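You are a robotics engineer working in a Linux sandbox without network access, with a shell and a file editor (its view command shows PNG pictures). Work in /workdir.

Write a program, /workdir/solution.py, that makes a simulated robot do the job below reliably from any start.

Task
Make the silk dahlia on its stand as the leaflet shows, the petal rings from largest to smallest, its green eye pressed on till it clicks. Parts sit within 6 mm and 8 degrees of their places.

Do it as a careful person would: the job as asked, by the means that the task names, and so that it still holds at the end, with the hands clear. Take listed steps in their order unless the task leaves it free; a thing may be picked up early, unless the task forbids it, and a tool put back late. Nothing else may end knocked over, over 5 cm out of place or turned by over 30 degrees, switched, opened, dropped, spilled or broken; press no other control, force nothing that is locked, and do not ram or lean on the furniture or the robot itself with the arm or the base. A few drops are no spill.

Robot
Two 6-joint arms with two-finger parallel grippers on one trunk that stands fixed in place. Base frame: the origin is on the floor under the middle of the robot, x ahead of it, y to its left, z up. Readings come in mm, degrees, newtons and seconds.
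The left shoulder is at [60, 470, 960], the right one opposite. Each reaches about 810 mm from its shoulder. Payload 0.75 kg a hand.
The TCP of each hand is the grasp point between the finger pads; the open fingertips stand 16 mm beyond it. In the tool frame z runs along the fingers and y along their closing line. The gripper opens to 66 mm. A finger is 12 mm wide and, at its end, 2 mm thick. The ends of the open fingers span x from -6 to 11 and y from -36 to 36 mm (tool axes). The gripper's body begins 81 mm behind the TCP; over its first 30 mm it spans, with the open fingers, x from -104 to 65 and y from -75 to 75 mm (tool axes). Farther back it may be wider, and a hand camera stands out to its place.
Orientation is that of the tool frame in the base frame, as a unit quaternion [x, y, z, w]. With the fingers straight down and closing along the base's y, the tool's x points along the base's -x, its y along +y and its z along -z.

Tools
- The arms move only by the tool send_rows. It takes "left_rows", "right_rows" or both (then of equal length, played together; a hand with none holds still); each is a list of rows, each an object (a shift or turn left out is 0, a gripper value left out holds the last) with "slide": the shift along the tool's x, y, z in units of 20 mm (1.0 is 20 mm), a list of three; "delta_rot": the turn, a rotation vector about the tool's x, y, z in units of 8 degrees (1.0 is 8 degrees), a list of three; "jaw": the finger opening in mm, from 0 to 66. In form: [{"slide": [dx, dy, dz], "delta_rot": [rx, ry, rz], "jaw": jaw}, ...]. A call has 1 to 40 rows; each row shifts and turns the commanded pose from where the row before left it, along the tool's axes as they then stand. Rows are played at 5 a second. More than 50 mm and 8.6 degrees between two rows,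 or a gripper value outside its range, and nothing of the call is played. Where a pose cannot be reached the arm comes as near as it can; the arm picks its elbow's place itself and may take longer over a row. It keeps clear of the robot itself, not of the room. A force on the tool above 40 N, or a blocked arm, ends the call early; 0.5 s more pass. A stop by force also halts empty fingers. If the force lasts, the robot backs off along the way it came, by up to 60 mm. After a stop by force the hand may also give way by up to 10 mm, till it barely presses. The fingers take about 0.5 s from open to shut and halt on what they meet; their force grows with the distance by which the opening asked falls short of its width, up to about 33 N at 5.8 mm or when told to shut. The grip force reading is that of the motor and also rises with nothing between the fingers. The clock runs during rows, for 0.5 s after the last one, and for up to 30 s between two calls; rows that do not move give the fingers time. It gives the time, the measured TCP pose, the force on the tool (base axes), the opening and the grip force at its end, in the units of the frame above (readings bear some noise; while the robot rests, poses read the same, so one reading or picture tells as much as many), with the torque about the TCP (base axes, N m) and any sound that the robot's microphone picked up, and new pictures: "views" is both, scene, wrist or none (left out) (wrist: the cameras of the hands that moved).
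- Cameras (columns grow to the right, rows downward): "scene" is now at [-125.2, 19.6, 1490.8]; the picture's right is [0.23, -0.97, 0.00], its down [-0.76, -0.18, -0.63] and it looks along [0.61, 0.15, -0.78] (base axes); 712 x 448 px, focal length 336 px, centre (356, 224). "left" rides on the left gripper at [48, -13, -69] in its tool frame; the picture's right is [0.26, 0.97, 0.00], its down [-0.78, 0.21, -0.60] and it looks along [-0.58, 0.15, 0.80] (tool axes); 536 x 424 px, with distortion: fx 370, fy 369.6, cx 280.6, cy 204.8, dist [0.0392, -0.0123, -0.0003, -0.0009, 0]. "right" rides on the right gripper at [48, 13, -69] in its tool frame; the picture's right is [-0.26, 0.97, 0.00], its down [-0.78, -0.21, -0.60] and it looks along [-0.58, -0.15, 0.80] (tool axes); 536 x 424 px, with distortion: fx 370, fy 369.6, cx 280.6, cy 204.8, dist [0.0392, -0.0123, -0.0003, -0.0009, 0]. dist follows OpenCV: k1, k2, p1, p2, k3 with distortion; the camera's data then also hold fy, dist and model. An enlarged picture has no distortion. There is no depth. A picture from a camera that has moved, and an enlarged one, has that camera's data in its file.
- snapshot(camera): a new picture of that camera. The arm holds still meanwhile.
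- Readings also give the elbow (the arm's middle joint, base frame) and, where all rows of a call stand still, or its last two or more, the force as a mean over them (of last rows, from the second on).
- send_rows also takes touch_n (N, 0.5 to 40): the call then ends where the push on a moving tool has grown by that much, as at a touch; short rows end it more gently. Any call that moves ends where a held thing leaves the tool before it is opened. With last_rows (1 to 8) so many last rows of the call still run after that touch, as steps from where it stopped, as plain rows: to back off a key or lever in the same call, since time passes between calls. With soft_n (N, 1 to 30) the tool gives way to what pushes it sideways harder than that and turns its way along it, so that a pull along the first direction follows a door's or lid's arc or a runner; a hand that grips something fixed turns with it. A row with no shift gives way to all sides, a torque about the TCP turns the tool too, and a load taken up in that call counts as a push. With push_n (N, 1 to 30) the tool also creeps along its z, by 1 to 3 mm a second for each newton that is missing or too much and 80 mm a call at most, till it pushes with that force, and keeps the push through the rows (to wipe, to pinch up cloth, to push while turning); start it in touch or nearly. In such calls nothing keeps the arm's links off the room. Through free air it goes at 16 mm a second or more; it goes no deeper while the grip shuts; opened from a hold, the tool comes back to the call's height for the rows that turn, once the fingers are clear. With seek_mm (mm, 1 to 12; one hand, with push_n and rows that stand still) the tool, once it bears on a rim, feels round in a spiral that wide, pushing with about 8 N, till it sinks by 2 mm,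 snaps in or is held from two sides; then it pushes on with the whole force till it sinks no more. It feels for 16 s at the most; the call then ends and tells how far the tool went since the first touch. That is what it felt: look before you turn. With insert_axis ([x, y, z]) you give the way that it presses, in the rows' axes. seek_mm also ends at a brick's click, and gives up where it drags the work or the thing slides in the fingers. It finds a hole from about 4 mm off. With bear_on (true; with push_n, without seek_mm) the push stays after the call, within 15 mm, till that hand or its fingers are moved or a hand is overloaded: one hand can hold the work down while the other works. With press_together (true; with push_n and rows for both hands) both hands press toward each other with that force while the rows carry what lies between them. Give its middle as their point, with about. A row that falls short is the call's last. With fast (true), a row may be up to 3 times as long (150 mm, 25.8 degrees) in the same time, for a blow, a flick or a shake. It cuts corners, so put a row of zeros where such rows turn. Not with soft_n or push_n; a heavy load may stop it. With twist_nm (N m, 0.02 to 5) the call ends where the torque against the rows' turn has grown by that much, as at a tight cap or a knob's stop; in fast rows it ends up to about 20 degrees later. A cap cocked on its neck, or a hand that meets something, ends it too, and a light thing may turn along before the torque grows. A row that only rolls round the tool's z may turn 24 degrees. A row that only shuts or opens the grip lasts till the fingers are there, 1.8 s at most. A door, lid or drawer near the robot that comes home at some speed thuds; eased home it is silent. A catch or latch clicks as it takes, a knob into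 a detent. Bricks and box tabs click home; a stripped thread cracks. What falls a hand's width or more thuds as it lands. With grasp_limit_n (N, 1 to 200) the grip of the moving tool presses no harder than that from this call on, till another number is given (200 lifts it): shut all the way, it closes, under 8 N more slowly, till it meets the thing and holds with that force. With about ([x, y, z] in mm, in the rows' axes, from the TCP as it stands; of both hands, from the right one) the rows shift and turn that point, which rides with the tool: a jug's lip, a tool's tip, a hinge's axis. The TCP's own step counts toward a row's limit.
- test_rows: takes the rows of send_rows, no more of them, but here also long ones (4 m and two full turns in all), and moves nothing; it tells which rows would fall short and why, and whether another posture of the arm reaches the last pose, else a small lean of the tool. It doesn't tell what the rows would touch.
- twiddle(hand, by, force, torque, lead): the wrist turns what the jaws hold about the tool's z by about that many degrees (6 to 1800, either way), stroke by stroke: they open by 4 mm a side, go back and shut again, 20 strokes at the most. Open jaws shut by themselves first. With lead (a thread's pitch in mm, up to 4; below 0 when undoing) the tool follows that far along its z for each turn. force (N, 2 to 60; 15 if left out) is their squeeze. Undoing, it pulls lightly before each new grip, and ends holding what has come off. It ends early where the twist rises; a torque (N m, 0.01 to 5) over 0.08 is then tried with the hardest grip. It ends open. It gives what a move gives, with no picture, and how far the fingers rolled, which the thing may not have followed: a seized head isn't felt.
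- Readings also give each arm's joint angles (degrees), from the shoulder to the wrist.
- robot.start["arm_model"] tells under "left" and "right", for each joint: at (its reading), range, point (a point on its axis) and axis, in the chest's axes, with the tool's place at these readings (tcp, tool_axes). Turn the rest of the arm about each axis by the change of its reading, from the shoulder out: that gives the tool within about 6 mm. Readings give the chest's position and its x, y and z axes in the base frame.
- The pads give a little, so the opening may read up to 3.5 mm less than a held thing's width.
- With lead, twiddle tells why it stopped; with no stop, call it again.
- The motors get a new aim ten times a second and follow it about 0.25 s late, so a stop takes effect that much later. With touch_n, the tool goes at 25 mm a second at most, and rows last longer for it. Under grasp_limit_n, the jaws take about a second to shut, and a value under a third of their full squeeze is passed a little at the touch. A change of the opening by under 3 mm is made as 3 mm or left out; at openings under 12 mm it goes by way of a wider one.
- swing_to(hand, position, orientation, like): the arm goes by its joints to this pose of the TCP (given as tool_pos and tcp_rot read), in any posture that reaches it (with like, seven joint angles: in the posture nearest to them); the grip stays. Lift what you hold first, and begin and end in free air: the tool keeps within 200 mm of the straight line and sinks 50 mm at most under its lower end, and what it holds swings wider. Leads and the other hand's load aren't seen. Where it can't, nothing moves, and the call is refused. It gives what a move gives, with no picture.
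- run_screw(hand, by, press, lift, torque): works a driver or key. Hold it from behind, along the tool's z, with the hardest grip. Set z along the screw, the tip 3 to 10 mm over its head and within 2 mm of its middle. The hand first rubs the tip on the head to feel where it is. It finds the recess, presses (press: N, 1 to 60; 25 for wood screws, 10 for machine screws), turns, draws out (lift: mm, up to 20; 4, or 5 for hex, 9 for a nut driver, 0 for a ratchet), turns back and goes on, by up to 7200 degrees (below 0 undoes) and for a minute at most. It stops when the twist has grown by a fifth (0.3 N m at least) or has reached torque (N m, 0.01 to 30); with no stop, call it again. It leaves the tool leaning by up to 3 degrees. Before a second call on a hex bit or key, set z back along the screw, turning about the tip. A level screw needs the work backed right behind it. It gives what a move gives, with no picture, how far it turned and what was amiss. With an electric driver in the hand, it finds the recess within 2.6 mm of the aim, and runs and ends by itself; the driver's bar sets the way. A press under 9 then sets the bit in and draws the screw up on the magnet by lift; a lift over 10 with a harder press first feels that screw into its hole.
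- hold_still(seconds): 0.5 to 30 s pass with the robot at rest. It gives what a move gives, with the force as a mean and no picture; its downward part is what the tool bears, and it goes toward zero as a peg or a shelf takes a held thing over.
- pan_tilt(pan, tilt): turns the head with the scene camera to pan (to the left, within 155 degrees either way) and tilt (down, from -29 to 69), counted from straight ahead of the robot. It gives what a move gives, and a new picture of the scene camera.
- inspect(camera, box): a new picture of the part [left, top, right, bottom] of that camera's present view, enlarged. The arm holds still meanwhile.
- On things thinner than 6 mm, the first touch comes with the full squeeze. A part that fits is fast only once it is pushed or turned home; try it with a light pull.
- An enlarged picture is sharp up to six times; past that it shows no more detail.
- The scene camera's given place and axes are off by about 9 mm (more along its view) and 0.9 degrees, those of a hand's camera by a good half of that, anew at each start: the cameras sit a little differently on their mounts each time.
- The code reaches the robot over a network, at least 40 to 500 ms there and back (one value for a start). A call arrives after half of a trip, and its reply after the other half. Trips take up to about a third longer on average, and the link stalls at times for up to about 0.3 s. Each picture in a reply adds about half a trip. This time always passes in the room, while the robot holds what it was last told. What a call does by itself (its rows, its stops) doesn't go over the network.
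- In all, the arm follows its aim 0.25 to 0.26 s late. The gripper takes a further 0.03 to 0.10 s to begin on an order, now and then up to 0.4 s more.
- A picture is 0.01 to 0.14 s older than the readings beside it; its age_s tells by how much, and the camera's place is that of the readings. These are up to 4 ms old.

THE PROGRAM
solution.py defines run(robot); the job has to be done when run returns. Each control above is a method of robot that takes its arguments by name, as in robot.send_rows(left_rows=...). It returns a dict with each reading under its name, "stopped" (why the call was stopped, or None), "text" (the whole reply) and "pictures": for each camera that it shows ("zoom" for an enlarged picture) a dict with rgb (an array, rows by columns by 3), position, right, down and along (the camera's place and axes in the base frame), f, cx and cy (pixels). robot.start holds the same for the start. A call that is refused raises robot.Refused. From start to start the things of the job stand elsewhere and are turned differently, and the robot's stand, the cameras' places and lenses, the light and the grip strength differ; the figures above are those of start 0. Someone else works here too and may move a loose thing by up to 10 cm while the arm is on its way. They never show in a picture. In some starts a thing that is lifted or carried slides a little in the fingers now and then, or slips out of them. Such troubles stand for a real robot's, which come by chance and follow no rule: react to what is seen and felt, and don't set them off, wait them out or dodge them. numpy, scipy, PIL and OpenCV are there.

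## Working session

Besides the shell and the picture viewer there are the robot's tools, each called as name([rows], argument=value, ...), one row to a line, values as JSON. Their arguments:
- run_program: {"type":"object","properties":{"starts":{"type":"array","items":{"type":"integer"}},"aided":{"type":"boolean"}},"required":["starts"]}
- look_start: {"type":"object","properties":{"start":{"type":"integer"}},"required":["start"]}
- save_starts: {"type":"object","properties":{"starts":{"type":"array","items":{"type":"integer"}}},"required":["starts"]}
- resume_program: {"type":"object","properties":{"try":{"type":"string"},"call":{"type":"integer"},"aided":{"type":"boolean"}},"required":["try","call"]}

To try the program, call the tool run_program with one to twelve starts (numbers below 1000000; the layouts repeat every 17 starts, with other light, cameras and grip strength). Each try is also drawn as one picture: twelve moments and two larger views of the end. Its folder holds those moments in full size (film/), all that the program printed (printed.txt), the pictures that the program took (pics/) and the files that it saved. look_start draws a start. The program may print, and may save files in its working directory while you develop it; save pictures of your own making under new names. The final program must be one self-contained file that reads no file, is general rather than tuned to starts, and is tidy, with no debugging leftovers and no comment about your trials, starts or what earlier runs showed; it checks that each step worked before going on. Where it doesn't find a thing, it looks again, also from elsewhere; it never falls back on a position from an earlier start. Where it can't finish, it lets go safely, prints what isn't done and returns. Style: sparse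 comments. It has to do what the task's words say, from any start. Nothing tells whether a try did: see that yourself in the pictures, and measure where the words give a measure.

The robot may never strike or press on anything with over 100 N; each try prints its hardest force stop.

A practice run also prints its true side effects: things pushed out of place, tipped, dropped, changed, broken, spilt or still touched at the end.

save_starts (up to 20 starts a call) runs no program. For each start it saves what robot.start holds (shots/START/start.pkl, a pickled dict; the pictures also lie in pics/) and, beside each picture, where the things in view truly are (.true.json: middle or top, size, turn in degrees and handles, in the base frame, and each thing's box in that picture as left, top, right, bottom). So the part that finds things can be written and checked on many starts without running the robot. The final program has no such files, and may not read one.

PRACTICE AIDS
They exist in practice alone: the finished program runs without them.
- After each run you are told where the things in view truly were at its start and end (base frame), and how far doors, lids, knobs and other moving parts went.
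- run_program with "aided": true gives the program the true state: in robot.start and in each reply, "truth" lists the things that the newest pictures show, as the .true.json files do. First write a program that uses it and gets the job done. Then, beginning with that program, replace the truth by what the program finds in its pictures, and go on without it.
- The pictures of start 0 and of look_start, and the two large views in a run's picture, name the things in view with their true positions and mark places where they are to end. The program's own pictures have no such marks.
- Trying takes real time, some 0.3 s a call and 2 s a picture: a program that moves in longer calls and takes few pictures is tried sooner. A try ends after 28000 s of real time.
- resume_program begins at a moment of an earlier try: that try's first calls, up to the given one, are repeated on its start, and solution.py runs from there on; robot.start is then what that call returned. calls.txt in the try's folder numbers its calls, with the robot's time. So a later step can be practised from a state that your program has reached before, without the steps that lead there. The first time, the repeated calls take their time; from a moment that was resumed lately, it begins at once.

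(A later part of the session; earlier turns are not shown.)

```bash
cd /workdir && cat src/c_view.py src/d_find.py
```

```text
class Camera:
    """A pinhole camera."""

    def __init__(self, eye, axes, f, middle, size):
        self.eye, self.axes, self.f = np.array(eye, float), np.array(axes, float), f
        self.middle, self.size = np.array(middle), np.array(size)

    def depth(self, points):
        return (points - self.eye) @ self.axes[2]

    def scale(self, point):
        """Pixels a millimetre."""
        return self.f / self.depth(point)

    def project(self, points):
        local = (np.asarray(points) - self.eye) @ self.axes.T
        return self.middle + self.f * local[..., :2] / local[..., 2:]

    def ray(self, pixels):
        local = (np.asarray(pixels) - self.middle) / self.f
        return local @ self.axes[:2] + self.axes[2]

    def on_plane(self, pixels, point, normal=UP):
        ray = self.ray(pixels)
        return self.eye + ray * ((point - self.eye) @ normal / (ray @ normal))[..., None]

    def shows(self, pixels):
        return ((pixels > 1) & (pixels < self.size - 1)).all(-1)

    def box(self, points, border=0.0):
        """The box round these points, for an enlarged picture."""
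        points = np.atleast_2d(points)
        pixels, border = self.project(points), border * self.scale(points.mean(0))
        low, high = pixels.min(0) - border, pixels.max(0) + border
        half = np.clip(((high - low) / self.size).max(), 1 / 6, 1) * self.size / 2
        middle = np.clip((low + high) / 2, half, self.size - half)
        return np.r_[middle - half, middle + half].tolist()


class View(Camera):
    """A picture with its camera."""

    def __init__(self, pic):
        rgb = pic["rgb"]
        super().__init__(pic["position"], [pic["right"], pic["down"], pic["along"]], pic["f"],
                         [pic["cx"], pic["cy"]], rgb.shape[1::-1])
        self.rgb = cv2.GaussianBlur(rgb.astype(np.float32), (0, 0), 0.8)

    def colours(self, pixels):
        grid = (pixels - 0.5).astype(np.float32).reshape(len(pixels), -1, 2)
        found = cv2.remap(self.rgb, grid, None, cv2.INTER_LINEAR, borderMode=cv2.BORDER_REPLICATE)
        return found.reshape(pixels.shape[:-1] + (3,))

    def edges(self, pixels, normals, reach):
        """Offset and strength of the sharpest colour step along each normal."""
        steps = np.arange(-reach - 1, reach + 1.01, 0.5)
        strip = self.colours(pixels[:, None] + normals[:, None] * steps[:, None])
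        slope = norm(strip[:, 4:] - strip[:, :-4]) / 2
        peak = np.clip(slope.argmax(1), 1, slope.shape[1] - 2)
        a, b, c = (slope[np.arange(len(peak)), peak + k] for k in (-1, 0, 1))
        offset = steps[peak + 2] + 0.25 * np.clip((a - c) / np.minimum(a - 2 * b + c, -1e-6), -2, 2)
        return offset, b * ((b >= a) & (b >= c) & self.shows(pixels))


def circle(centre, axis, radius, count=48):
    u, v = cross_axes(axis)
    a = np.arange(count)[:, None] * 2 * np.pi / count
    return centre + radius * (u * np.cos(a) + v * np.sin(a))


def line_outline(view, lines):
    a, b = view.project(lines[:, 0]), view.project(lines[:, 1])
    return (a + b) / 2, unit(b - a)[:, ::-1] * [1, -1]


def circle_lines(centre, axis, radius, count=48):
    points = circle(centre, axis, radius, count)
    return np.stack([points, np.roll(points, -1, 0)], 1)


def hull_lines(view, corners, closed, step):
    """A convex shape's outline in short pieces, without the edges between corners from `closed` on."""
    pixels = view.project(corners)
    hull = cv2.convexHull(pixels.astype(np.float32), returnPoints=False).ravel()
    lines = []
    for a, b in zip(hull, np.roll(hull, -1)):
        if min(a, b) < closed:
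            count = int(norm(pixels[a] - pixels[b]) / view.scale(corners[a]) / step) + 1
            points = np.linspace(corners[a], corners[b], count + 1)
            lines += zip(points[:-1], points[1:])
    return np.array(lines)


def turned_lines(view, top, axis, profile, step, open_end=False):
    """The outline of a convex turned shape, given as (radius, depth below its top)."""
    corners = np.vstack([circle(top - axis * depth, axis, radius) for radius, depth in profile])
    return hull_lines(view, corners, len(corners) - 48 * open_end, step)


def fit_shape(views, shape, top, axis, reaches, doubt=(10, 5)):
    """Shift and tilt shape(view, top, axis) onto the edges; also gives the share of it that lies on one.

    The doubt about the given pose is in mm and degrees."""
    first = top, axis
    for reach in reaches:
        marks = []
        for view in views:
            lines = shape(view, top, axis)
            pixels, normals = line_outline(view, lines)
            offset, strength = view.edges(pixels, normals, reach)
            good = strength > 1.0
            marks.append((view, lines.mean(1)[good] - top, (pixels + normals * offset[:, None])[good], normals[good], len(good)))
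        sides = np.array(cross_axes(axis))

        def misses(x):
            R = turn(x[3:] @ sides)
            return np.concatenate([np.sum((view.project(top + x[:3] + points @ R.T) - pixels) * normals, 1)
                                   for view, points, pixels, normals, _ in marks])

        def errors(x):
            miss = misses(x) / max(0.6, reach / 6)
            return np.r_[np.sign(miss) * np.sqrt(np.log1p(miss ** 2)), (top + x[:3] - first[0]) / doubt[0],
                         np.degrees(turn(x[3:] @ sides) @ axis - first[1]) / doubt[1]]

        x = least_squares(errors, np.zeros(5), max_nfev=15, xtol=1e-4, ftol=1e-4).x
        share = np.sum(np.abs(misses(x)) < 1.3) / sum(mark[4] for mark in marks)
        top, axis = top + x[:3], turn(x[3:] @ sides) @ axis
    return top, axis, share


RAYS = 192
STEM_LENGTH, KNOB, TIP_HEIGHT = 178.0, 122.0, 143.5  # the knob counts down from the tip, the tip up from the stand
STEM_TIP = ((1, 0), (2.46, 3.5), (2.46, 8))
EYE_PROFILE = ((3, 0.3), (6.2, 1.4), (8, 3.7), (8, 13.4), (7.4, 14))


def edge_field(view, scale):
    """Edge directions as doubled angles, with strong edges counting no more than clear ones."""
    small = cv2.resize(view.rgb, None, fx=scale, fy=scale, interpolation=cv2.INTER_AREA)
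    small = cv2.GaussianBlur(np.log(small + 25), (0, 0), 0.6)
    gx, gy = (cv2.Sobel(small, cv2.CV_32F, *d) / 8 for d in ((1, 0), (0, 1)))
    field = np.dstack([(gx * gx - gy * gy).sum(2), (2 * gx * gy).sum(2)])
    return field / (norm(field)[..., None] + 0.03 ** 2)


def candidates(view, guess, axes, shape, detail, spread, sizes=(0.92, 1, 1.08), count=5):
    """Places and axes near the guess at which a shape fits the edges best; detail is in mm."""
    scale = min(1.0, 1 / view.scale(guess) / detail)
    field = edge_field(view, scale)
    middle = view.project(guess)
    best, which, tried = np.full(field.shape[:2], -9, np.float32), np.zeros(field.shape[:2], int), []
    for axis in axes:
        pixels, normals = line_outline(view, shape(view, guess, axis))
        doubled = np.stack([normals[:, 0] ** 2 - normals[:, 1] ** 2, 2 * normals[:, 0] * normals[:, 1]], 1)
        for size in sizes:
            cells = np.round((pixels - middle)[:, ::-1] * scale * size).astype(int)
            half = np.abs(cells).max()
            kernel = np.zeros((2 * half + 1, 2 * half + 1, 2), np.float32)
            np.add.at(kernel, tuple(cells.T + half), doubled / len(cells))
            score = sum(cv2.filter2D(field[..., k], -1, kernel[..., k], borderType=cv2.BORDER_CONSTANT) for k in (0, 1))
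            which[score > best] = len(tried)
            best = np.maximum(best, score)
            tried.append((axis, size))
    rows, columns = np.nonzero((best == ndimage.maximum_filter(best, 7)) & (best > 0.12))
    pixels = (np.stack([columns, rows], 1) + 0.5) / scale
    near = np.nonzero(norm(pixels - middle) < spread * view.scale(guess))[0]
    found = []
    for i in near[np.argsort(-best[rows[near], columns[near]])][:count]:
        axis, size = tried[which[rows[i], columns[i]]]
        found.append((view.eye + view.ray(pixels[i]) * view.depth(guess) / size, axis))
    return found


def axes_round(axis, most):
    """Directions that cover a cone about the axis."""
    u, v = cross_axes(axis)
    found = [axis]
    for tilt in np.arange(14, most + 1, 14):
        for a in np.linspace(0, 2 * np.pi, int(tilt / 2.4), endpoint=False):
            found.append(turn((u * np.cos(a) + v * np.sin(a)) * tilt) @ axis)
    return found


def circle_poses(view, pixels, radius):
    """The two (centre, axis) of a circle of this radius that is seen through these pixels."""
    ahead = unit(view.ray(pixels.mean(0)))
    frame = np.array([*cross_axes(ahead), ahead])
    local = view.ray(pixels) @ frame.T
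    x, y = (local[:, :2] / local[:, 2:]).T
    a, b, c, d, e = np.linalg.lstsq(np.stack([x * x, 2 * x * y, y * y, 2 * x, 2 * y], 1), np.ones(len(x)), rcond=None)[0]
    (low, mid, high), vectors = np.linalg.eigh([[a, b, d], [b, c, e], [d, e, -1]])
    if not low < 0 < mid:
        return []
    along, aside = vectors[:, 0] * np.sign(vectors[2, 0]) @ frame, vectors[:, 2] @ frame
    s, c = np.sqrt((high - mid) / (high - low)), np.sqrt((mid - low) / (high - low))
    return [(view.eye + radius * (k * low * s * aside + high * c * along) / np.sqrt(-low * high), -k * s * aside - c * along)
            for k in (-1, 1)]


def first_edges(view, centre, axis, start, end):
    """Going from one radius of a plain face to another, the radius at which its colour first changes, all round."""
    radii = np.linspace(start, end, int(abs(end - start) * view.scale(centre) * 2) + 8)
    strip = view.colours(view.project(centre + circle(0, axis, 1, RAYS)[:, None] * radii[:, None]))
    slope = norm(np.gradient(ndimage.gaussian_filter(strip, (1.5, 1.5, 0), mode=("wrap", "nearest", "nearest")), axis=1))
    most, grain = slope.max(1, keepdims=True), np.median(slope[:, :len(radii) // 4])
    ridge = (slope == ndimage.maximum_filter1d(slope, 9, 1)) & (slope > np.clip(3 * grain + 0.12, 0.03 * most, 0.7 * most))
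    peak = ridge[:, 1:-1].argmax(1) + 1
    a, b, c = (slope[np.arange(RAYS), peak + k] for k in (-1, 0, 1))
    found = start + (peak + 0.5 * (a - c) / np.minimum(a - 2 * b + c, -1e-9)) * (radii[1] - start)
    return np.where(ridge[:, 1:-1].any(1), found, 0)


def rounded(radii, width):
    """The radii of the ellipse that most of these lie on."""
    a = np.arange(RAYS) * 2 * np.pi / RAYS
    waves = np.stack([np.ones(RAYS), np.cos(a), np.sin(a), np.cos(2 * a), np.sin(2 * a)], 1)
    picks = (np.arange(RAYS)[:, None, None] + np.arange(5) * np.array([[RAYS // 5], [RAYS // 8]])).reshape(-1, 5) % RAYS
    fits = np.linalg.solve(waves[picks], radii[picks][..., None])[..., 0] @ waves.T
    fit = fits[np.argmax(np.sum((radii > 0) / (1 + ((fits - radii) / width) ** 2), 1))]
    for _ in range(4):
        weight = 1 / (1 + ((fit - radii) / width) ** 2)
        fit = waves @ np.linalg.lstsq(waves * weight[:, None], radii * weight, rcond=None)[0]
    return fit


def fit_bore(view, centre, axis, bore, face):
    """Both poses of a bore's rim in a flat, plain face, and a mark up to 1."""
    for _ in range(3):
        pixel = 1 / view.scale(centre)
        found = first_edges(view, centre, axis, bore + 1.9, bore - 1.3)
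        radii = rounded(found, 0.7 * pixel)
        rim = view.project(centre + circle(0, axis, 1, RAYS) * radii[:, None])
        poses = circle_poses(view, rim, bore) if np.abs(radii - bore).max() < 2.2 else []
        if not poses:
            return [(centre, axis)] * 2, 0.0
        poses.sort(key=lambda pose: -pose[1] @ axis)
        centre, axis = poses[0]
    outer = first_edges(view, centre, axis, (bore + face) / 2, face + 1.2)
    return poses, np.mean(np.abs(found - radii) < pixel) * min(1, 0.4 + np.mean(np.abs(outer - face) < 0.3 + pixel))


def find_bore(view, guess, axis, bore, face, spread, tilt):
    def shape(view, top, axis):
        return np.vstack([circle_lines(top, axis, radius, 96) for radius in (bore, face)])

    best = [(guess, axis)] * 2, 0.0
    found = candidates(view, guess, axes_round(axis, tilt), shape, bore / 5, spread)
    for centre, start in [*found, (guess, axis), *((centre, axis) for centre, _ in found)]:
        poses, mark = fit_bore(view, centre, start, bore, face)
        if mark > best[1] and 0.8 < view.depth(poses[0][0]) / view.depth(guess) < 1.25:
            best = sorted(poses, key=lambda pose: -pose[1] @ axis), mark
        if best[1] > 0.85:
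            break
    return best


def find_shape(view, guess, axes, shape, detail, spread, fits=None, tilt=3, count=8):
    """The best fit of a shape near the guess, as (top, axis, share); `fits` can turn a fit down."""
    best = guess, axes[0], 0.0
    for top, axis in candidates(view, guess, axes, shape, detail, spread, (0.96, 1, 1.04), count):
        reach = max(4, int(1.5 * detail * view.scale(guess)))
        found = fit_shape([view], shape, top, axis, (reach, max(2, reach // 2), 2), (0.02 * view.depth(guess), tilt))
        if found[2] > best[2] and (fits is None or fits(view, *found[:2])):
            best = found
        if best[2] > 0.85:
            break
    return best


def tip_lines(view, top, axis):
    return np.vstack([circle_lines(top, axis, 1, 48), turned_lines(view, top, axis, STEM_TIP, 0.35, True)])


def hole_lines(view, top, axis):
    return np.vstack([circle_lines(top, axis, 4.5), circle_lines(top - 2 * axis, axis, 3.0, 32)])


def rim_lines(view, top, axis):
    return circle_lines(top, axis, 50, 96)


def eye_lines(view, middle, axis):
    return turned_lines(view, middle + 7 * axis, axis, EYE_PROFILE, 1)


def find_eye(view, middle, axes, spread, tilt):
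    """Fit the eye's outline to the patch of its own hue."""
    hue, saturation, _ = cv2.split(cv2.cvtColor(view.rgb / 255, cv2.COLOR_RGB2HSV))
    rows, columns = np.indices(hue.shape)
    near = norm(np.dstack([columns, rows]) - view.project(middle)) < (spread + 4) * view.scale(middle)
    lime = near & (np.abs(hue - 74) < 17) & (saturation > 0.4)
    if not lime.any():
        return middle, axes[0], 0.0
    patch = copy.copy(view)
    likeness = np.clip(1.6 - np.abs(hue - np.median(hue[lime])) / 11, 0, 1) * np.clip((saturation - 0.15) / 0.2, 0, 1)
    patch.rgb = np.dstack([120 * cv2.GaussianBlur(likeness, (0, 0), 1)] * 3)
    best = middle, axes[0], 0.0
    for axis in axes:
        found = find_shape(patch, middle, [axis], eye_lines, 0.8, spread, tilt=tilt, count=2)
        if found[2] > best[2] + 0.03:
            best = found
    return best


def is_green(view, top, axis):
    red, green, blue = np.median(view.colours(view.project(circle(top, axis, 0.6, 16))), 0)
    return green > 0.97 * red and 0.36 * green < blue < 0.9 * green


FEATURES = {"stem's tip": (tip_lines, 0.14, 0.66, is_green),
            "stand's hole": (hole_lines, 0.6, 0.5, None)}


def greenness(colours):
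    red, green, blue = np.moveaxis(colours, -1, 0)
    return (green - np.maximum(red, blue)) / (red + green + blue + 10)


def find_rod(view, guess):
    """How far the stem lies to the side of the guess, and that side's direction."""
    side, offsets = unit(np.cross(UP, guess - view.eye)), np.arange(-30, 30, 0.1)
    green = greenness(view.colours(view.project(guess + side * offsets[:, None] + UP * np.arange(-10, 11)[:, None, None])).mean(0))
    labels, count = ndimage.label(green > 0.6 * np.percentile(green, 30) + 0.4 * green.max())
    runs = [offsets[labels == label] for label in range(1, count + 1)]
    middles = [run.mean() for run in runs if 3.5 < np.ptp(run) < 15]
    if not middles or green.max() < 0.03:
        raise Trouble("the stem's foot is not to be seen")
    return min(middles, key=abs), side


def find_leaves(view, top, axis):
    """The direction of a collar's leaves."""
    ways = circle(0, axis, 1, 72)
    green = greenness(view.colours(view.project(top - axis * 14 + ways[:, None] * np.arange(22, 50, 3)[:, None]))) > 0.02
    return ways[np.argmax(ndimage.gaussian_filter1d(green.mean(1).reshape(2, -1).sum(0), 3, mode="wrap"))]


def likely_axis(seen, sight, before, noise, square):
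    """A tilt hardly shows from straight ahead: weigh what is seen against what was known. Pads hold a cylinder square."""
    lean, side = np.radians(np.meshgrid(lean_of(before) + np.arange(-60, 60.1, 0.5), np.arange(-40, 40.1, 0.5)))
    axes = np.stack([np.sin(lean) * np.cos(side), np.sin(side), -np.cos(lean) * np.cos(side)], -1).reshape(-1, 3)
    flat = across(np.vstack([seen, axes]), sight)
    squash = (flat[:, :, None] * flat[:, None]).reshape(-1, 9) / 2
    cost = (norm(squash[1:] - squash[0]) / noise) ** 2 + 3 * np.log1p((angle(axes, before) / 2.5) ** 2)
    return axes[np.argmin(cost + 4 * square * np.log1p((axes[:, 1] / 0.025) ** 2))]


def crossing(rays):
    """The point nearest to rays given as (start, direction), and its greatest distance from one."""
    blocks = [np.eye(3) - np.outer(unit(way), unit(way)) for _, way in rays]
    point = np.linalg.solve(sum(blocks), sum(block @ start for block, (start, _) in zip(blocks, rays)))
    return point, max(norm(block @ (point - start)) for block, (start, _) in zip(blocks, rays))
```

```bash
cd /workdir && cat src/e_hand.py src/f_table.py
```

```text
def finger_corners(width, side):
    """One finger, from the middle of the fingertips: its end, and a section 18 mm farther back."""
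    y = width / 2 + 0.05
    corners = [(5, y, 0), (-5, y, 0), (-5, y + 1.6, 0), (5, y + 1.6, 0),
               (7.9, y + 2.05, -18), (-11.9, y + 2.05, -18), (-11.9, y + 10.85, -18), (7.9, y + 10.85, -18)]
    return np.array(corners) * [1, side, 1]


class Hand(Arm):
    """An arm with its camera."""

    def __init__(self, robot, hand):
        super().__init__(robot, hand)
        first = View(robot.start["pictures"][hand])
        self.lens = first.f, first.middle, first.size
        self.mount = np.array([47.8, -12.64 * self.side, -69.45]), Rotation.from_matrix(first.axes @ self.R).as_matrix()
        self.bias = first.eye - self.p - self.R @ self.mount[0]
        self.tip = np.array([3.3, 0.0, 17.5])
        self.load = self.held = self.view = None
        self.forget()

    def forget(self):
        self.seat, self.sightings = self.mount, []
        self.correct(np.zeros(6))

    def release(self, jaw):
        self.unload()
        self.load = None
        self.grip(jaw)

    def parking(self):
        """Out of the way; with a load farther from the shoulder."""
        return PARK + [0, 25, -25, 0, 0, 0] if self.load else PARK

    def before_camera(self, distance):
        """A point that the camera sees just above the fingertips."""
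        return self.seat[0] + unit(self.tip - self.seat[0] + [8, 0, 0]) * distance

    def load_balls(self):
        if self.load is None:
            return NO_LOAD
        top, axis = self.held
        if self.load.name == "stem":
            return np.array([[*(top - axis * depth), 7] for depth in range(0, 179, 22)])
        end = top - axis * self.load.length
        return np.c_[np.vstack([circle(end, axis, self.load.size / 2 * k, 12) for k in (0.05, 0.5, 1)]), np.full(36, 3)]

    def camera(self):
        return Camera(self.p + self.R @ self.seat[0], self.seat[1] @ self.R.T, *self.lens)

    def look(self, points, border=0.0):
        box = self.camera().box(points, border)
        view = View(self.robot.inspect(camera=self.hand, box=box)["pictures"]["zoom"])
        R = Rotation.from_matrix(view.axes.T @ self.mount[1]).as_matrix()
        view.bias = view.eye - R @ self.mount[0] - self.told[0]
        self.locate(view.eye - R @ self.mount[0], R)
        camera = self.camera()
        view.eye, view.axes, self.view = camera.eye, camera.axes, view
        return view

    def fit_errors(self, seen):
        """Add a sighting of a resting point and fit the joints' offsets and the camera's seat; gives its place and scatter."""
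        self.sightings.append((self.motors, self.view.axes @ (seen - self.view.eye)))
        motors, point = (np.array(column) for column in zip(*self.sightings))
        spread = np.array([0.01, 0.5, 0.5, 3, 2, 3, 4, 4, 5, 0.6, 0.6, 0.6, 1])
        ray, far = unit(point), norm(point) / 150

        def places(x):
            p, R = self.fk(motors + x[:6])
            axes = R @ (self.mount[1] @ turn(x[9:12])).T
            seen = p + R @ (self.mount[0] + x[6:9]) + np.einsum("nij,nj->ni", axes, point * (1 + x[12] / 100 * far[:, None]))
            return seen, axes

        def errors(x):
            seen, axes = places(x)
            miss = np.einsum("nji,nj->ni", axes, seen - x[13:])
            return np.r_[across(miss, ray).ravel() / 0.2, np.sum(miss * ray, 1) / (0.5 * far ** 2), x[:13] / spread]

        x = np.r_[np.zeros(13), places(np.zeros(13))[0][0]]
        x = least_squares(errors, least_squares(errors, x).x, loss="soft_l1").x
        self.seat = self.mount[0] + x[6:9], self.mount[1] @ turn(x[9:12])
        self.correct(x[:6])
        return x[13:], 0.2 * np.sort(norm(errors(x)[:3 * len(point)].reshape(-1, 3)))[-2:][0]

    def find_fingertips(self):
        def finger_lines(view, tip, axis):
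            return np.vstack([hull_lines(view, finger_corners(view.jaw, side) + tip, 4, 0.7) for side in (-1, 1)])

        views = []
        for jaw in (60, 16):
            self.send([], jaw, rest=4)
            ends = np.vstack([finger_corners(jaw, side)[:4] for side in (-1, 1)]) + self.tip
            view = self.look(self.p + ends @ self.R.T, 10)
            view.eye, view.axes, view.jaw = self.seat[0], self.seat[1], self.width
            views.append(view)
        self.grip(60)
        tip, _, share = fit_shape(views, finger_lines, self.tip, UP, (20, 12, 6, 3, 2), (3, 0.01))
        print('tip', self.hand, tip, share)
        if share > 0.4 and norm(tip - self.tip) < 5:
            self.tip = tip


def viewing_poses(hand, target, posts, count):
    """Unlike postures from which the hand's camera sees the target."""
    rng = np.random.default_rng(0)
    R = np.array([leaning(UP, heading(rng.uniform(0, 360)), rng.uniform(0, 50)) for _ in range(1500)])
    R = turn(rng.normal(0, 6, (len(R), 3))) @ R
    ray = unit(unit(hand.tip - hand.seat[0]) + rng.uniform(-0.1, 0.1, (len(R), 3)) + [0.12, 0, 0.08])
    p = target - np.einsum("nij,nj->ni", R, hand.seat[0] + ray * rng.uniform(135, 210, (len(R), 1)))
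    q, cost = rate_poses(hand, p, R, posts)
    q = q[(cost < 2.5) & (np.einsum("nj,nj->n", R[:, 2], ray) < -0.78)]
    weighted = q * [3, 2, 1.5, 1.5, 1.5, 0.5]
    chosen = [np.argmin(norm(weighted - np.median(weighted, 0)))]
    while len(chosen) < count:
        chosen.append(np.argmax(norm(weighted[:, None] - weighted[chosen]).min(1)))
    order = [chosen.pop(0)]
    while chosen:
        order.append(chosen.pop(np.argmin(norm(q[chosen] - q[order[-1]]))))
    return q[order]


def finger_cloud(width):
    """Points along both fingers, from the middle of the fingertips."""
    corners = np.array([finger_corners(width, side) for side in (-1, 1)])
    return np.linspace(corners[:, :4], corners[:, :4] + 2.5 * (corners[:, 4:] - corners[:, :4]), 7).reshape(-1, 3)


class Head:
    """The scene camera."""

    def __init__(self, robot):
        self.robot = robot
        self.whole = View(robot.pan_tilt(pan=0, tilt=50)["pictures"]["scene"])
        self.fix, self.doubt = np.eye(3), 45

    def camera(self):
        return Camera(self.whole.eye, self.whole.axes @ self.fix.T, self.whole.f, self.whole.middle, self.whole.size)

    def zoom(self, box):
        view = View(self.robot.inspect(camera="scene", box=[float(edge) for edge in box])["pictures"]["zoom"])
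        view.axes = view.axes @ self.fix.T
        return view

    def tiles(self):
        """Enlarged pictures that cover the table."""
        pixels = self.camera().project(np.array([(x, y, TABLE) for x in AREA[0] for y in AREA[1]]))
        low, high = np.maximum(pixels.min(0), 0), np.minimum(pixels.max(0), self.whole.size)
        half = self.whole.size / 8
        spots = [np.linspace(a + h, b - h, int(np.ceil((b - a) / (1.95 * h)))) for a, b, h in zip(low, high, half)]
        return [self.zoom([x - half[0], y - half[1], x + half[0], y + half[1]]) for x in spots[0] for y in spots[1]]

    def correct(self, seen, true):
        self.fix, self.doubt = turn_onto(seen - self.whole.eye, true - self.whole.eye) @ self.fix, 12


PINE = np.array([170, 142, 106])


def blurred(image, width):
    return cv2.GaussianBlur(image.astype(np.float32), (0, 0), width, borderType=cv2.BORDER_REPLICATE)


def room(mask):
    """The distance from each pixel to the nearest one outside the mask."""
    return cv2.distanceTransform(mask.astype(np.uint8), cv2.DIST_L2, 5)


def peaks(score, least, apart):
    """Pixels of the score's peaks, the highest first."""
    rows, columns = np.nonzero((score > least) & (score == ndimage.maximum_filter(score, apart)))
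    found = []
    for k in np.argsort(-score[rows, columns])[:200]:
        if all(norm(pixel - [columns[k], rows[k]]) > apart / 2 for pixel in found):
            found.append(np.array([columns[k], rows[k]], float))
    return found


def match(image, shape, reach, turns, step=2):
    """How much more of the image lies inside shape(u, v) than round it, and at which turn most so."""
    small = cv2.resize(image.astype(np.float32), None, fx=1 / step, fy=1 / step, interpolation=cv2.INTER_AREA)
    y, x = np.mgrid[-reach // step:reach // step + 1, -reach // step:reach // step + 1] * step
    scores = []
    for c, s, _ in heading(turns):
        inside, outside = shape(x * c + y * s, y * c - x * s)
        scores.append(cv2.filter2D(small, -1, np.float32(inside / inside.sum() - outside / outside.sum())))
    size = image.shape[::-1]
    return cv2.resize(np.max(scores, 0), size), cv2.resize(np.float32(turns)[np.argmax(scores, 0)], size, interpolation=cv2.INTER_NEAREST)


def collar_shape(u, v):
    leaves = np.hypot((np.abs(u) - 34) / 27, v / 15)
    return (leaves < 0.9) | (np.hypot(u, v) < 6), (leaves > 1.2) & (leaves < 1.5) & (np.abs(u) > 10)


def leaflet_shape(u, v):
    inside = (np.abs(u) < 200) & (v > 0) & (v < 50)
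    return inside, ~inside & (np.abs(u) < 250) & (v > -16) & (v < 50)


class Table(View):
    """Pictures from one place, joined to a view straight down with a pixel to the millimetre of the table."""

    def __init__(self, views):
        eye, corner = views[0].eye, np.array(AREA)[::-1, 0]
        Camera.__init__(self, eye, [[0, 1, 0], [1, 0, 0], -UP], eye[2] - TABLE, eye[1::-1] - corner, np.ptp(AREA, 1)[::-1])
        self.pixels = np.dstack(np.indices(self.size[::-1])[::-1]) + 0.5
        self.points = self.place(self.pixels, TABLE)
        total, weights = 0.0, 1e-6
        for view in views:
            pixels = view.project(self.points)
            weight = np.clip(np.minimum(pixels, view.size - pixels).min(-1), 0, 20) * (view.depth(self.points) > 0)
            total, weights = total + view.colours(pixels) * weight[..., None], weights + weight
        self.open = weights > 2
        rgb = total / weights[..., None]
        self.rgb = blurred(rgb * PINE / np.median(rgb[self.open], 0), 0.7)
        hue, self.saturation, self.value = cv2.split(cv2.cvtColor(self.rgb / 255, cv2.COLOR_RGB2HSV))
        self.hue = (hue + 90) % 360 - 90

    def place(self, pixels, z):
        return self.on_plane(pixels, UP * z)

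    def coloured(self, low, high, saturation):
        return self.open & (self.hue > low) & (self.hue < high) & (self.saturation > saturation)

    def outline(self, points):
        mask = np.zeros(self.open.shape, np.uint8)
        return cv2.fillConvexPoly(mask, cv2.convexHull(self.project(points).astype(np.int32)), 1) > 0

    def covered(self, posts):
        """What lies in or behind these posts."""
        mask = np.zeros(self.open.shape, bool)
        for x, y, radius, top in posts:
            mask |= self.outline(np.vstack([circle([x, y, z], UP, radius) for z in (TABLE, min(top, self.eye[2] - 60))]))
        return mask

    def leaflet(self):
        """Posts along the leaflet, found by its long pale lower edge."""
        pale = np.clip((0.3 - self.saturation) / 0.15, 0, 1) * self.open * (self.points[..., 0] > 500)
        score, turns = match(pale, leaflet_shape, 256, np.arange(-30, 31, 2.0), 4)
        for pixel in peaks(score, 0.3, 200)[:1]:
            c, s, _ = heading(turns[int(pixel[1]), int(pixel[0])])
            return [(*self.place(pixel + [u * c - 58 * s, u * s + 58 * c], TABLE)[:2], 66, 1005) for u in range(-180, 181, 20)]
        return []

    def stand(self, guess, spread):
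        """The middle of the stand's top."""
        def is_grey(view, top, axis):
            columns, rows = np.clip(view.project(circle(top, axis, 42)), 0, view.size - 1).astype(int).T
            return np.percentile(self.saturation[rows, columns], 20) < 0.2

        top, _, share = find_shape(self, guess, [UP], rim_lines, 2, spread, is_grey, 0.1, 20)
        return self.place(self.project(top), STAND_TOP) if share > 0.3 else None

    def stem(self):
        """The tip of the stem where it stands in its block."""
        green = self.coloured(52, 150, 0.25)
        thin = green & (room(room(green) < 5) > 7)
        heights = np.arange(-KNOB - 10, 11, 2)
        tips = self.place(self.pixels[thin][::2], BOARD + STEM_LENGTH)
        pixels = self.project(tips[:, None] + UP * heights[:, None]) - 0.5
        along = ndimage.map_coordinates(np.float32(room(~thin) < 3), np.moveaxis(pixels, -1, 0)[::-1], order=0)
        score = along @ np.where((heights > -KNOB) & (heights < 0), 1, -1) / len(heights)
        return tips[np.argmax(score)] if score.max(initial=0) > 0.55 else None

    def greens(self, collars, posts):
        """Pixels that may be leaf collars, and those that may be the calyx."""
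        green, found = self.coloured(76, 150, 0.25) & ~self.covered(posts), []
        green = room(room(green) < 4) <= 4
        for _ in range(collars):
            score, turns = match(green, collar_shape, 80, np.arange(0, 180, 10.0))
            for pixel in peaks(score, 0.55, 60)[:1]:
                c, s, _ = heading(turns[int(pixel[1]), int(pixel[0])])
                offsets = self.pixels - pixel
                green &= np.hypot((offsets @ [c, s] / 68) ** 2, (offsets @ [-s, c] / 25) ** 2) > 1
                found.append(pixel)
        rest = peaks(blurred(green, 12), 0.07, 45)
        return found + rest[::-1], rest

    def pinks(self):
        """The middle and width of each pink patch; patches that touch are parted at their neck."""
        pink = ndimage.binary_fill_holes(self.coloured(-60, 10, 0.2))
        depth, labels = blurred(room(pink), 4), ndimage.label(pink)[0]
        seeds = np.array(peaks(depth, 7, 51)).reshape(-1, 2)
        cells = tuple(seeds.astype(int).T[::-1])
        found = []
        for k, label in enumerate(labels[cells]):
            pixels = self.pixels[labels == label]
            pixels = pixels[np.argmin(norm(pixels[:, None] - seeds) - depth[cells] + 1e4 * (labels[cells] != label), 1) == k]
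            if len(pixels) > 300:
                points = self.place(cv2.convexHull(np.float32(pixels))[:, 0], BOARD + 18)
                points = across(points, unit(points.mean(0) - self.eye))
                found.append((pixels.mean(0), norm(points[:, None] - points).max()))
        return found

    def creams(self, posts):
        """The cream ring hardly differs from the table but by the edges of its petals."""
        plain = self.open & (self.hue > 12) & (self.hue < 55) & (self.saturation < 0.62) & ~self.covered(posts)
        light = np.log(self.value + 0.05)
        gy, gx = np.gradient(light - blurred(light, 2.5))
        strength = np.hypot(gx, gy) + 1e-6
        weight = np.clip(strength / 0.012 - 0.6, 0, 1) * (room(plain) > 7) * (self.value > 0.9 * blurred(self.value, 14))
        xx, xy, yy = (blurred(weight * a * b / strength ** 2, 11) for a, b in ((gx, gx), (gx, gy), (gy, gy)))
        self.dbg = score = xx + yy - np.hypot(xx - yy, 2 * xy)
        return peaks(score, 0.14, 50)[:3]

    def find(self, parts, posts):
        """Places at which each part may lie, the likeliest first; the posts are things that could pass for one."""
        collars, calyxes = self.greens(sum(part.colour == "leaf" for part in parts), posts)
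        pixels = {"leaf": collars, "green": calyxes, "cream": self.creams(posts),
                  "yellow": peaks(blurred(self.coloured(30, 52, 0.68), 8), 0.15, 40),
                  "lime": peaks(blurred(room(self.coloured(52, 78, 0.5)) > 2.5, 5), 0.15, 30)}
        found = {part: pixels.get(part.colour, []) for part in parts}
        rings, pinks = [part for part in parts if part.colour == "pink"], self.pinks()
        misfit = np.array([[width - 0.965 * ring.size for _, width in pinks] for ring in rings]).reshape(len(rings), len(pinks))
        for ring, pink in zip(*linear_sum_assignment(np.minimum(misfit ** 2, 900))):
            if -30 < misfit[ring, pink] < 10:
                found[rings[ring]] = [pinks[pink][0]]
        return {part: [np.r_[self.place(pixel, BOARD + (part.length + part.rim) * 0.6)[:2], BOARD + part.length] for pixel in found[part]]
                for part in parts}

    def free_spot(self, shoulder, radius):
        """A bare place on the table, well within an arm's reach."""
        bare = self.coloured(30, 45, 0.1) & (np.abs(self.value - blurred(self.value, 5)) < 0.15 * self.value)
        gap = room(np.pad(blurred(bare, 1.5) > 0.5, 1))[1:-1, 1:-1] - radius
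        cost = np.maximum(35 - gap, 0) * 10 + np.abs(norm(self.points[..., :2] - shoulder[:2]) - 470) + 200 * (self.points[..., 0] < 340)
        return self.points.reshape(-1, 3)[np.argmin(cost)]
```

```bash
cd /workdir && sed -n 1,330p src/g_job.py
```

```text
TRIES = 8


class Part:
    """A loose part. Depths count down from the top of its hub; `outside` is the depth of a grip round the whole of it."""

    def __init__(self, name, colour, size, length, face=6.4, rim=0, lean=60, outside=None):
        self.name, self.colour, self.size, self.length, self.face, self.rim = name, colour, size, length, face, rim
        self.leans = np.arange(lean, -1, -3)
        self.outside = outside is not None
        self.depth = outside if self.outside else 4.6 if length < 10 else 6
        self.width = size if self.outside else 13
        self.jaw = min(size + 12, 66) if self.outside else 22
        self.place, self.leaves, self.tried, self.ruled_out = None, np.zeros(3), [], []

    def grip_point(self, hand):
        return hand.tip - ([2, 0, 1.5] if self.colour in ("leaf", "lime") else [0, 0, 2] if self.outside else [3.6, 0, 0])


def leaflet_parts():
    return [Part("first leaf collar", "leaf", 124, 18, face=5.9, lean=65),
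            Part("second leaf collar", "leaf", 124, 18, face=5.9, lean=65),
            Part("calyx", "green", 48, 12, lean=50),
            Part("124 mm ring", "pink", 124, 9, rim=3, lean=44),
            Part("110 mm ring", "pink", 110, 9, rim=11, lean=44),
            Part("96 mm ring", "pink", 96, 9, rim=15, lean=39),
            Part("82 mm ring", "pink", 82, 9, rim=17, lean=33),
            Part("62 mm ring", "pink", 62, 9, rim=19, outside=-11),
            Part("48 mm ring", "cream", 48, 9, rim=15, outside=-8),
            Part("stamen crown", "yellow", 30, 9, face=8.55, rim=5, outside=-4),
            Part("eye", "lime", 16, 14, outside=4.7)]


class Job:
    def __init__(self, robot):
        self.robot = robot
        self.hands = [Hand(robot, name) for name in HANDS]
        self.stem, self.parts = Part("stem", "green", 13, STEM_LENGTH), leaflet_parts()
        self.eye = self.parts[-1]
        self.loose = [self.stem, *self.parts]
        self.head = self.table = self.stand = self.block = self.tip = self.leaves = None
        self.walls, self.tries = [], 0

    def other(self, hand):
        return self.hands[hand is self.hands[0]]

    def seat(self, part):
        """How far below the stem's tip the top of a part belongs."""
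        return KNOB - sum(below.length for below in self.parts[:self.parts.index(part) + 1])

    def flower(self):
        """The stand and what is on it as posts: x, y, radius, top."""
        posts = [] if self.stand is None else [(*self.stand[:2], 52, self.stand[2])]
        if self.tip is not None:
            posts.append((*self.tip[:2], 6, self.tip[2] + 5))
            posts += [(*self.tip[:2], part.size / 2 + 2, self.tip[2] - self.seat(part) + part.rim)
                      for part in self.parts if part not in self.loose]
        return posts

    def holder(self, doubt=0):
        """The block that the stem comes in, as posts."""
        posts = [] if self.block is None else [(*self.block[:2], 22, self.block[2])]
        return posts if self.stem.place is None else [*posts, (*self.stem.place[:2], 8 + doubt, self.stem.place[2])]

    def posts(self):
        return self.walls + self.flower() + self.holder(self.head.doubt)

    def take_stock(self, table, parts):
        """Give these parts their places, where the map shows them."""
        table.open &= ~table.covered(self.walls)
        if self.stand is None:
            self.stand = table.stand(np.r_[np.mean(AREA, 1), STAND_TOP], 700)
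        table.open &= ~table.covered([(x, y, radius + 5, top + 5) for x, y, radius, top in self.flower()])
        if self.stem in parts:
            self.stem.place = table.stem()
            if self.stem.place is not None:
                self.block = self.stem.place - UP * 146
        known = [(*part.place[:2], part.size / 3, part.place[2]) for part in self.parts if part.place is not None]
        table.open &= ~table.covered(known)
        for part, places in table.find([part for part in parts if part is not self.stem], self.holder()).items():
            places = [place for place in places if all(other.place is None or other.colour not in ("leaf", "green")
                                                       or norm(other.place - place) > 20 for other in self.parts)]
            part.place = min(places, key=lambda place: sum(norm(place - out) < 20 for out in part.ruled_out), default=None)

    def survey(self):
        """Find the things on the table with the head's camera."""
        hand = min(self.hands, key=lambda hand: hand.p[2])
        self.go(hand, hand.parking())
        self.robot.tag = 'survey'
        table = self.table = Table(self.head.tiles())
        self.robot.snapshot(camera='scene'); self.robot.tag = None
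        self.walls = table.leaflet() or self.walls
        old = [part.place for part in self.loose]
        for part in self.loose:
            part.place = None
        self.take_stock(table, [part for part in self.loose if all(hand.load is not part for hand in self.hands)])
        for part, o in zip(self.loose, old):
            if part.place is None or o is not None and norm(o - part.place) > 25: note('SURVEY', part.name, o, part.place)

    def follow_stand(self):
        """Where the head's camera shows the stand elsewhere, a hand's camera decides."""
        seen = self.table.stand(self.stand, 130)
        if seen is not None and norm(seen - self.stand) > 10:
            what, old = ("stand's hole", self.stand) if self.tip is None else ("stem's tip", self.tip)
            hand = min(self.hands, key=lambda hand: (hand.load is not None, norm(seen - hand.shoulder)))
            self.face(hand, old + seen - self.stand, 220, 40)
            shift = self.sight_level(hand, what, old + seen - self.stand, 45) - old
            note('NOTE stand moved', seen - self.stand, shift)
            if norm(shift) > 7:
                self.stand, self.tip = self.stand + shift, None if self.tip is None else self.tip + shift

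    def search(self, found):
        """Look over the table with the hands' cameras till something is found."""
        for x, y in ((600, 90), (380, 130), (560, 400), (380, 400)):
            for hand in self.hands:
                if found():
                    return
                spot = np.array([x, y * hand.side, TABLE])
                note('NOTE search', spot)
                try:
                    self.face(hand, spot, 340, 35)
                except Trouble:
                    continue
                missing = [part for part in self.loose if part.place is None and all(h.load is not part for h in self.hands)]
                self.take_stock(Table([hand.look(spot, 400)]), missing)

    def need(self, part):
        """Find a part; gives the hand to take it, the farther one where the nearer keeps failing."""
        if part.place is None:
            self.survey()
        self.search(lambda: part.place is not None)
        if part.place is None:
            raise Trouble(f"the {part.name} is not to be seen")
        near, far = sorted(self.hands, key=lambda hand: norm(part.place - hand.shoulder))
        return far if self.tries % 4 == 3 and norm((part.place - far.shoulder)[:2]) < 690 else near

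    def go(self, hand, q, **options):
        other = self.other(hand)
        if norm(other.q - other.parking()) > 8:
            other.follow(route(other, other.parking(), self.posts() + shadow(hand, hand.q), other.load_balls()))
        hand.follow(route(hand, q, self.posts(), hand.load_balls()), **options)

    def rate(self, hand, spots, point, R):
        """The cost of bringing a point of the tool to each of the spots, for many tool axes."""
        rated = [rate_poses(hand, spot - R @ point, R, self.posts()) for spot in spots]
        rolls = np.array([q[:, 5] for q, _ in rated])
        return np.max([cost for _, cost in rated], 0) + np.ptp(rolls, 0) / 20 + np.abs(rolls[0]) / 150

    def stance(self, hand, spots, point, R, extra=0.0):
        cost = self.rate(hand, spots, point, R) + extra
        if np.isinf(cost.min()):
            raise Trouble(f"a place is out of the {hand.hand} hand's reach")
        return R[np.argmin(cost)]

    def face(self, hand, target, distance, lean=23, axis=UP):
        """Bring the hand's camera before the target; at a lean of 23 it looks along the axis."""
        point = hand.before_camera(distance)
        R, leans = leanings(axis, np.arange(-12, 64, 5))
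        extra = np.abs(leans - lean) / 4 + norm(hand.ik(target - R @ point, R) - hand.q) / 100
        R = self.stance(hand, [target], point, R, extra)
        self.go(hand, hand.ik(target - R @ point, R), jaw=None if hand.load else 60, rest=2)

    def sight(self, hand, what, guess, spread, axis=UP):
        """Find a feature of the stem or the stand, first in a wide picture if need be."""
        shape, detail, least, fits = FEATURES[what]
        if spread > 10:
            guess = find_shape(hand.look(guess, spread + 6), guess, [axis], shape, detail, spread, fits)[0]
        view = hand.look(guess, 9)
        point, _, share = find_shape(view, guess, [axis], shape, detail, min(spread, 10), fits)
        if share < 0.8: note('   sight', what, point, 'share %.2f' % share)
        if share < least - 0.15 * (hand.load is self.stem):
            raise Trouble(f"the {what} is not where it was expected")
        return view, point

    def sight_level(self, hand, what, guess, spread):
        """A feature's place from one view, where its height is known."""
        view, point = self.sight(hand, what, guess, spread)
        return view.on_plane(view.project(point), guess)

    def measure(self, hand, what, guess, spread, distance=140):
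        """A feature's place from two views."""
        rays = []
        for lean in (48, 20):
            self.face(hand, guess, distance, lean)
            view, guess = self.sight(hand, what, guess, spread)
            rays.append((view.eye, guess - view.eye))
            spread = 6
        return crossing(rays)[0] if angle(rays[0][1], rays[1][1]) > 12 else guess

    def calibrate(self, hand):
        """Learn the arm's and its camera's errors by looking at one hub from many postures."""
        hand.forget()
        near = sorted((part for part in self.parts[2:9] if part.place is not None),
                      key=lambda part: abs(norm(part.place[:2] - hand.shoulder[:2]) - 470))
        if not near:
            raise Trouble("no petal ring is to be seen")
        part = near[self.tries % min(len(near), 3)]
        spot, biases, misses = part.place, [], 0
        for q in viewing_poses(hand, spot, self.posts(), 11):
            self.go(hand, q, jaw=60, rest=3)
            poses, mark = self.hub(hand, part, spot, UP, 35, 45)
            biases.append(hand.view.bias)
            misses = 0 if mark > 0.6 else misses + 1
            if misses == 3:
                break
            if not misses:
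                spot, scatter = hand.fit_errors(poses[0][0])
        note('calibrated', hand.hand, part.name, len(hand.sightings), hand.zero, 'scatter %.2f' % scatter if hand.sightings else '')
        if len(hand.sightings) < 8 or scatter > 1.0:
            raise Trouble(f"the {part.name} did not serve to calibrate the {hand.hand} arm")
        hand.bias = np.median(biases, 0)
        self.go(hand, PARK + [0, 0, 0, 0, -15, 0])
        hand.find_fingertips()

    def align(self):
        """Both arms see the stand's hole; their distances to it tell what their waists are off by."""
        self.search(lambda: self.stand is not None)
        if self.stand is None:
            raise Trouble("the stand is not to be seen")
        seen = [self.measure(hand, "stand's hole", self.stand, 40) for hand in self.hands]
        ways = np.array([np.cross(UP, point - hand.shoulder)[:2] for point, hand in zip(seen, self.hands)])
        turns = np.degrees(np.linalg.solve((ways * [[1], [-1]]).T, (seen[1] - seen[0])[:2]))
        note('waists', turns, seen[0][2], seen[1][2])
        if np.abs(turns).max() > 4.5 or max(abs(point[2] - STAND_TOP) for point in seen) > 12:
            raise Trouble("the arms disagree about the stand")
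        for hand, by, point in zip(self.hands, turns, seen):
            hand.correct(hand.zero + [by, 0, 0, 0, 0, 0], UP * (STAND_TOP - point[2]))
        hole = np.r_[seen[1][:2] + ways[1] * np.radians(turns[1]), STAND_TOP]
        self.head.correct(self.stand, hole)
        self.stand = hole
        self.survey()

    def take_stem(self, hand):
        tip = self.stem.place
        self.face(hand, tip, 150, (50, 35, 62)[self.tries % 3])
        tip = self.sight_level(hand, "stem's tip", tip, 30)
        self.block, self.stem.place = tip - UP * 146, None
        point = hand.tip - [0, 0, 3]
        R = self.stance(hand, [tip - UP * 22, tip + UP * 40], point, leanings(UP, [44])[0])
        self.stem.place = tip
        self.go(hand, hand.ik(tip + UP * 23 - R @ point, R), jaw=60, rest=2)
        tip = self.sight_level(hand, "stem's tip", tip, 16)
        grip = tip - UP * 22
        hand.move(grip + UP * 16 - R @ point, R, 10, jaw=24)
        hand.lower(grip, point, [10, 6, 3, 1, 0, 0])
        note('stem', hand.at(point) - grip)
        hand.grip(0, grasp_limit_n=200)
        hand.load, self.stem.place = self.stem, None
        hand.held = hand.R.T @ (tip - hand.p), unit(hand.R[2] * [1, 0, 1])
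        self.stem_in_hand(hand)
        hand.move(hand.p + UP * 55, step=8, rest=2)

    def stem_in_hand(self, hand):
        tip, axis = hand.held
        if not 2 < hand.width < 7:
            raise Trouble("the stem is not in the fingers")
        tip = hand.R.T @ (self.sight(hand, "stem's tip", hand.at(tip), 9, hand.R @ axis)[1] - hand.p)
        note('stem in hand', tip, hand.width)
        hand.held = tip, axis
        return tip - axis * STEM_LENGTH

    def find_foot(self, hand):
        """The fingers hide the stem's foot from their own camera, so the other hand looks at it from two sides."""
        other, posts = self.other(hand), self.posts() + shadow(hand, hand.q)
        point, R = other.before_camera(230), leanings(UP, range(55, 81, 5))[0]
        q, cost = rate_poses(other, self.stand - R @ point, R, posts)
        sights = unit(across(R @ (point - other.seat[0]), UP))
        pairs = cost[:, None] + cost + 20 * (sights @ sights.T) ** 2
        if np.isinf(pairs.min()):
            raise Trouble("the stand can't be watched")
        tip, axis = hand.held
        low, sides, offsets = hand.at(tip - axis * (STEM_LENGTH - 25)), [], []
        for k in sorted(np.unravel_index(np.argmin(pairs), pairs.shape), key=lambda k: norm(q[k] - other.q)):
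            other.follow(route(other, q[k], posts), jaw=60, rest=2)
            spot = self.sight_level(other, "stand's hole", self.stand, 12) + low - self.stand
            offset, side = find_rod(other.look(spot, 32), spot)
            sides.append(side[:2])
            offsets.append(offset)
        note('foot', np.linalg.solve(sides, offsets), 'angle %.0f' % angle(*sides))
        hand.held = tip, unit((hand.at(tip) - low - np.r_[np.linalg.solve(sides, offsets), 0]) @ hand.R)
        return tip - hand.held[1] * STEM_LENGTH

    def plant_stem(self, hand):
        axis, end = hand.held[1], self.stem_in_hand(hand)
        R = self.stance(hand, [self.stand + UP * 40, self.stand - UP * 35], end, leanings(UP, [lean_of(axis)])[0])
        R = turn_onto(R @ axis, UP) @ R
        self.go(hand, hand.ik(self.stand + UP * 35 - R @ end, R), rest=2)
        for _ in range(8):
            guess, end = self.stem_in_hand(hand), self.find_foot(hand)
            R = turn_onto(hand.R @ hand.held[1], UP) @ hand.R
            hand.move(self.stand + UP * 18 - R @ end, R, 6)
            if norm(end - guess) < 3:
                hand.lower(self.stand, end, [13, 9, 6, 4])
                hand.hover(self.stand, end, 3, 0.7)
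                if hand.sink(self.stand, end, 4):
                    hand.lower(self.stand, end, [-9, -15, -21, -26, -30], within=0.9)
                note('planted', hand.at(end) - self.stand, hand.force)
                if (hand.at(end) - self.stand)[2] < -22:
                    break
                note('MISS')
                hand.move(hand.p + UP * (self.stand[2] + 20 - hand.at(end)[2]), step=8)
        else:
            raise Trouble("the stem doesn't go into the stand")
        hand.release(60)
        self.tip = self.stand + UP * TIP_HEIGHT
        hand.move(hand.p + UP * 45)

    def set_stem(self):
        hand = max(self.hands, key=lambda hand: hand.load is self.stem)
        if self.tip is None:
            if hand.load is None:
                hand = self.need(self.stem)
                self.take_stem(hand)
            self.plant_stem(hand)
        other = self.other(hand)
        tip = self.measure(hand, "stem's tip", self.tip, 10, 130)
        note('tip', tip - self.stand)
        if abs(tip[2] - self.stand[2] - TIP_HEIGHT) > 4:
            raise Trouble("the stem is not down in the stand")
        other.correct(other.zero, tip - self.measure(other, "stem's tip", tip, 9, 130))
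        self.tip = tip
        self.loose.remove(self.stem)

    def hub(self, hand, part, spot, axis, spread, tilt):
        """Two poses (top, axis) of a part that one picture leaves open, and a mark up to 1."""
        if part is self.eye:
            return self.eye_pose(hand, spot, axis, spread, tilt)
        if spread > 6:
```

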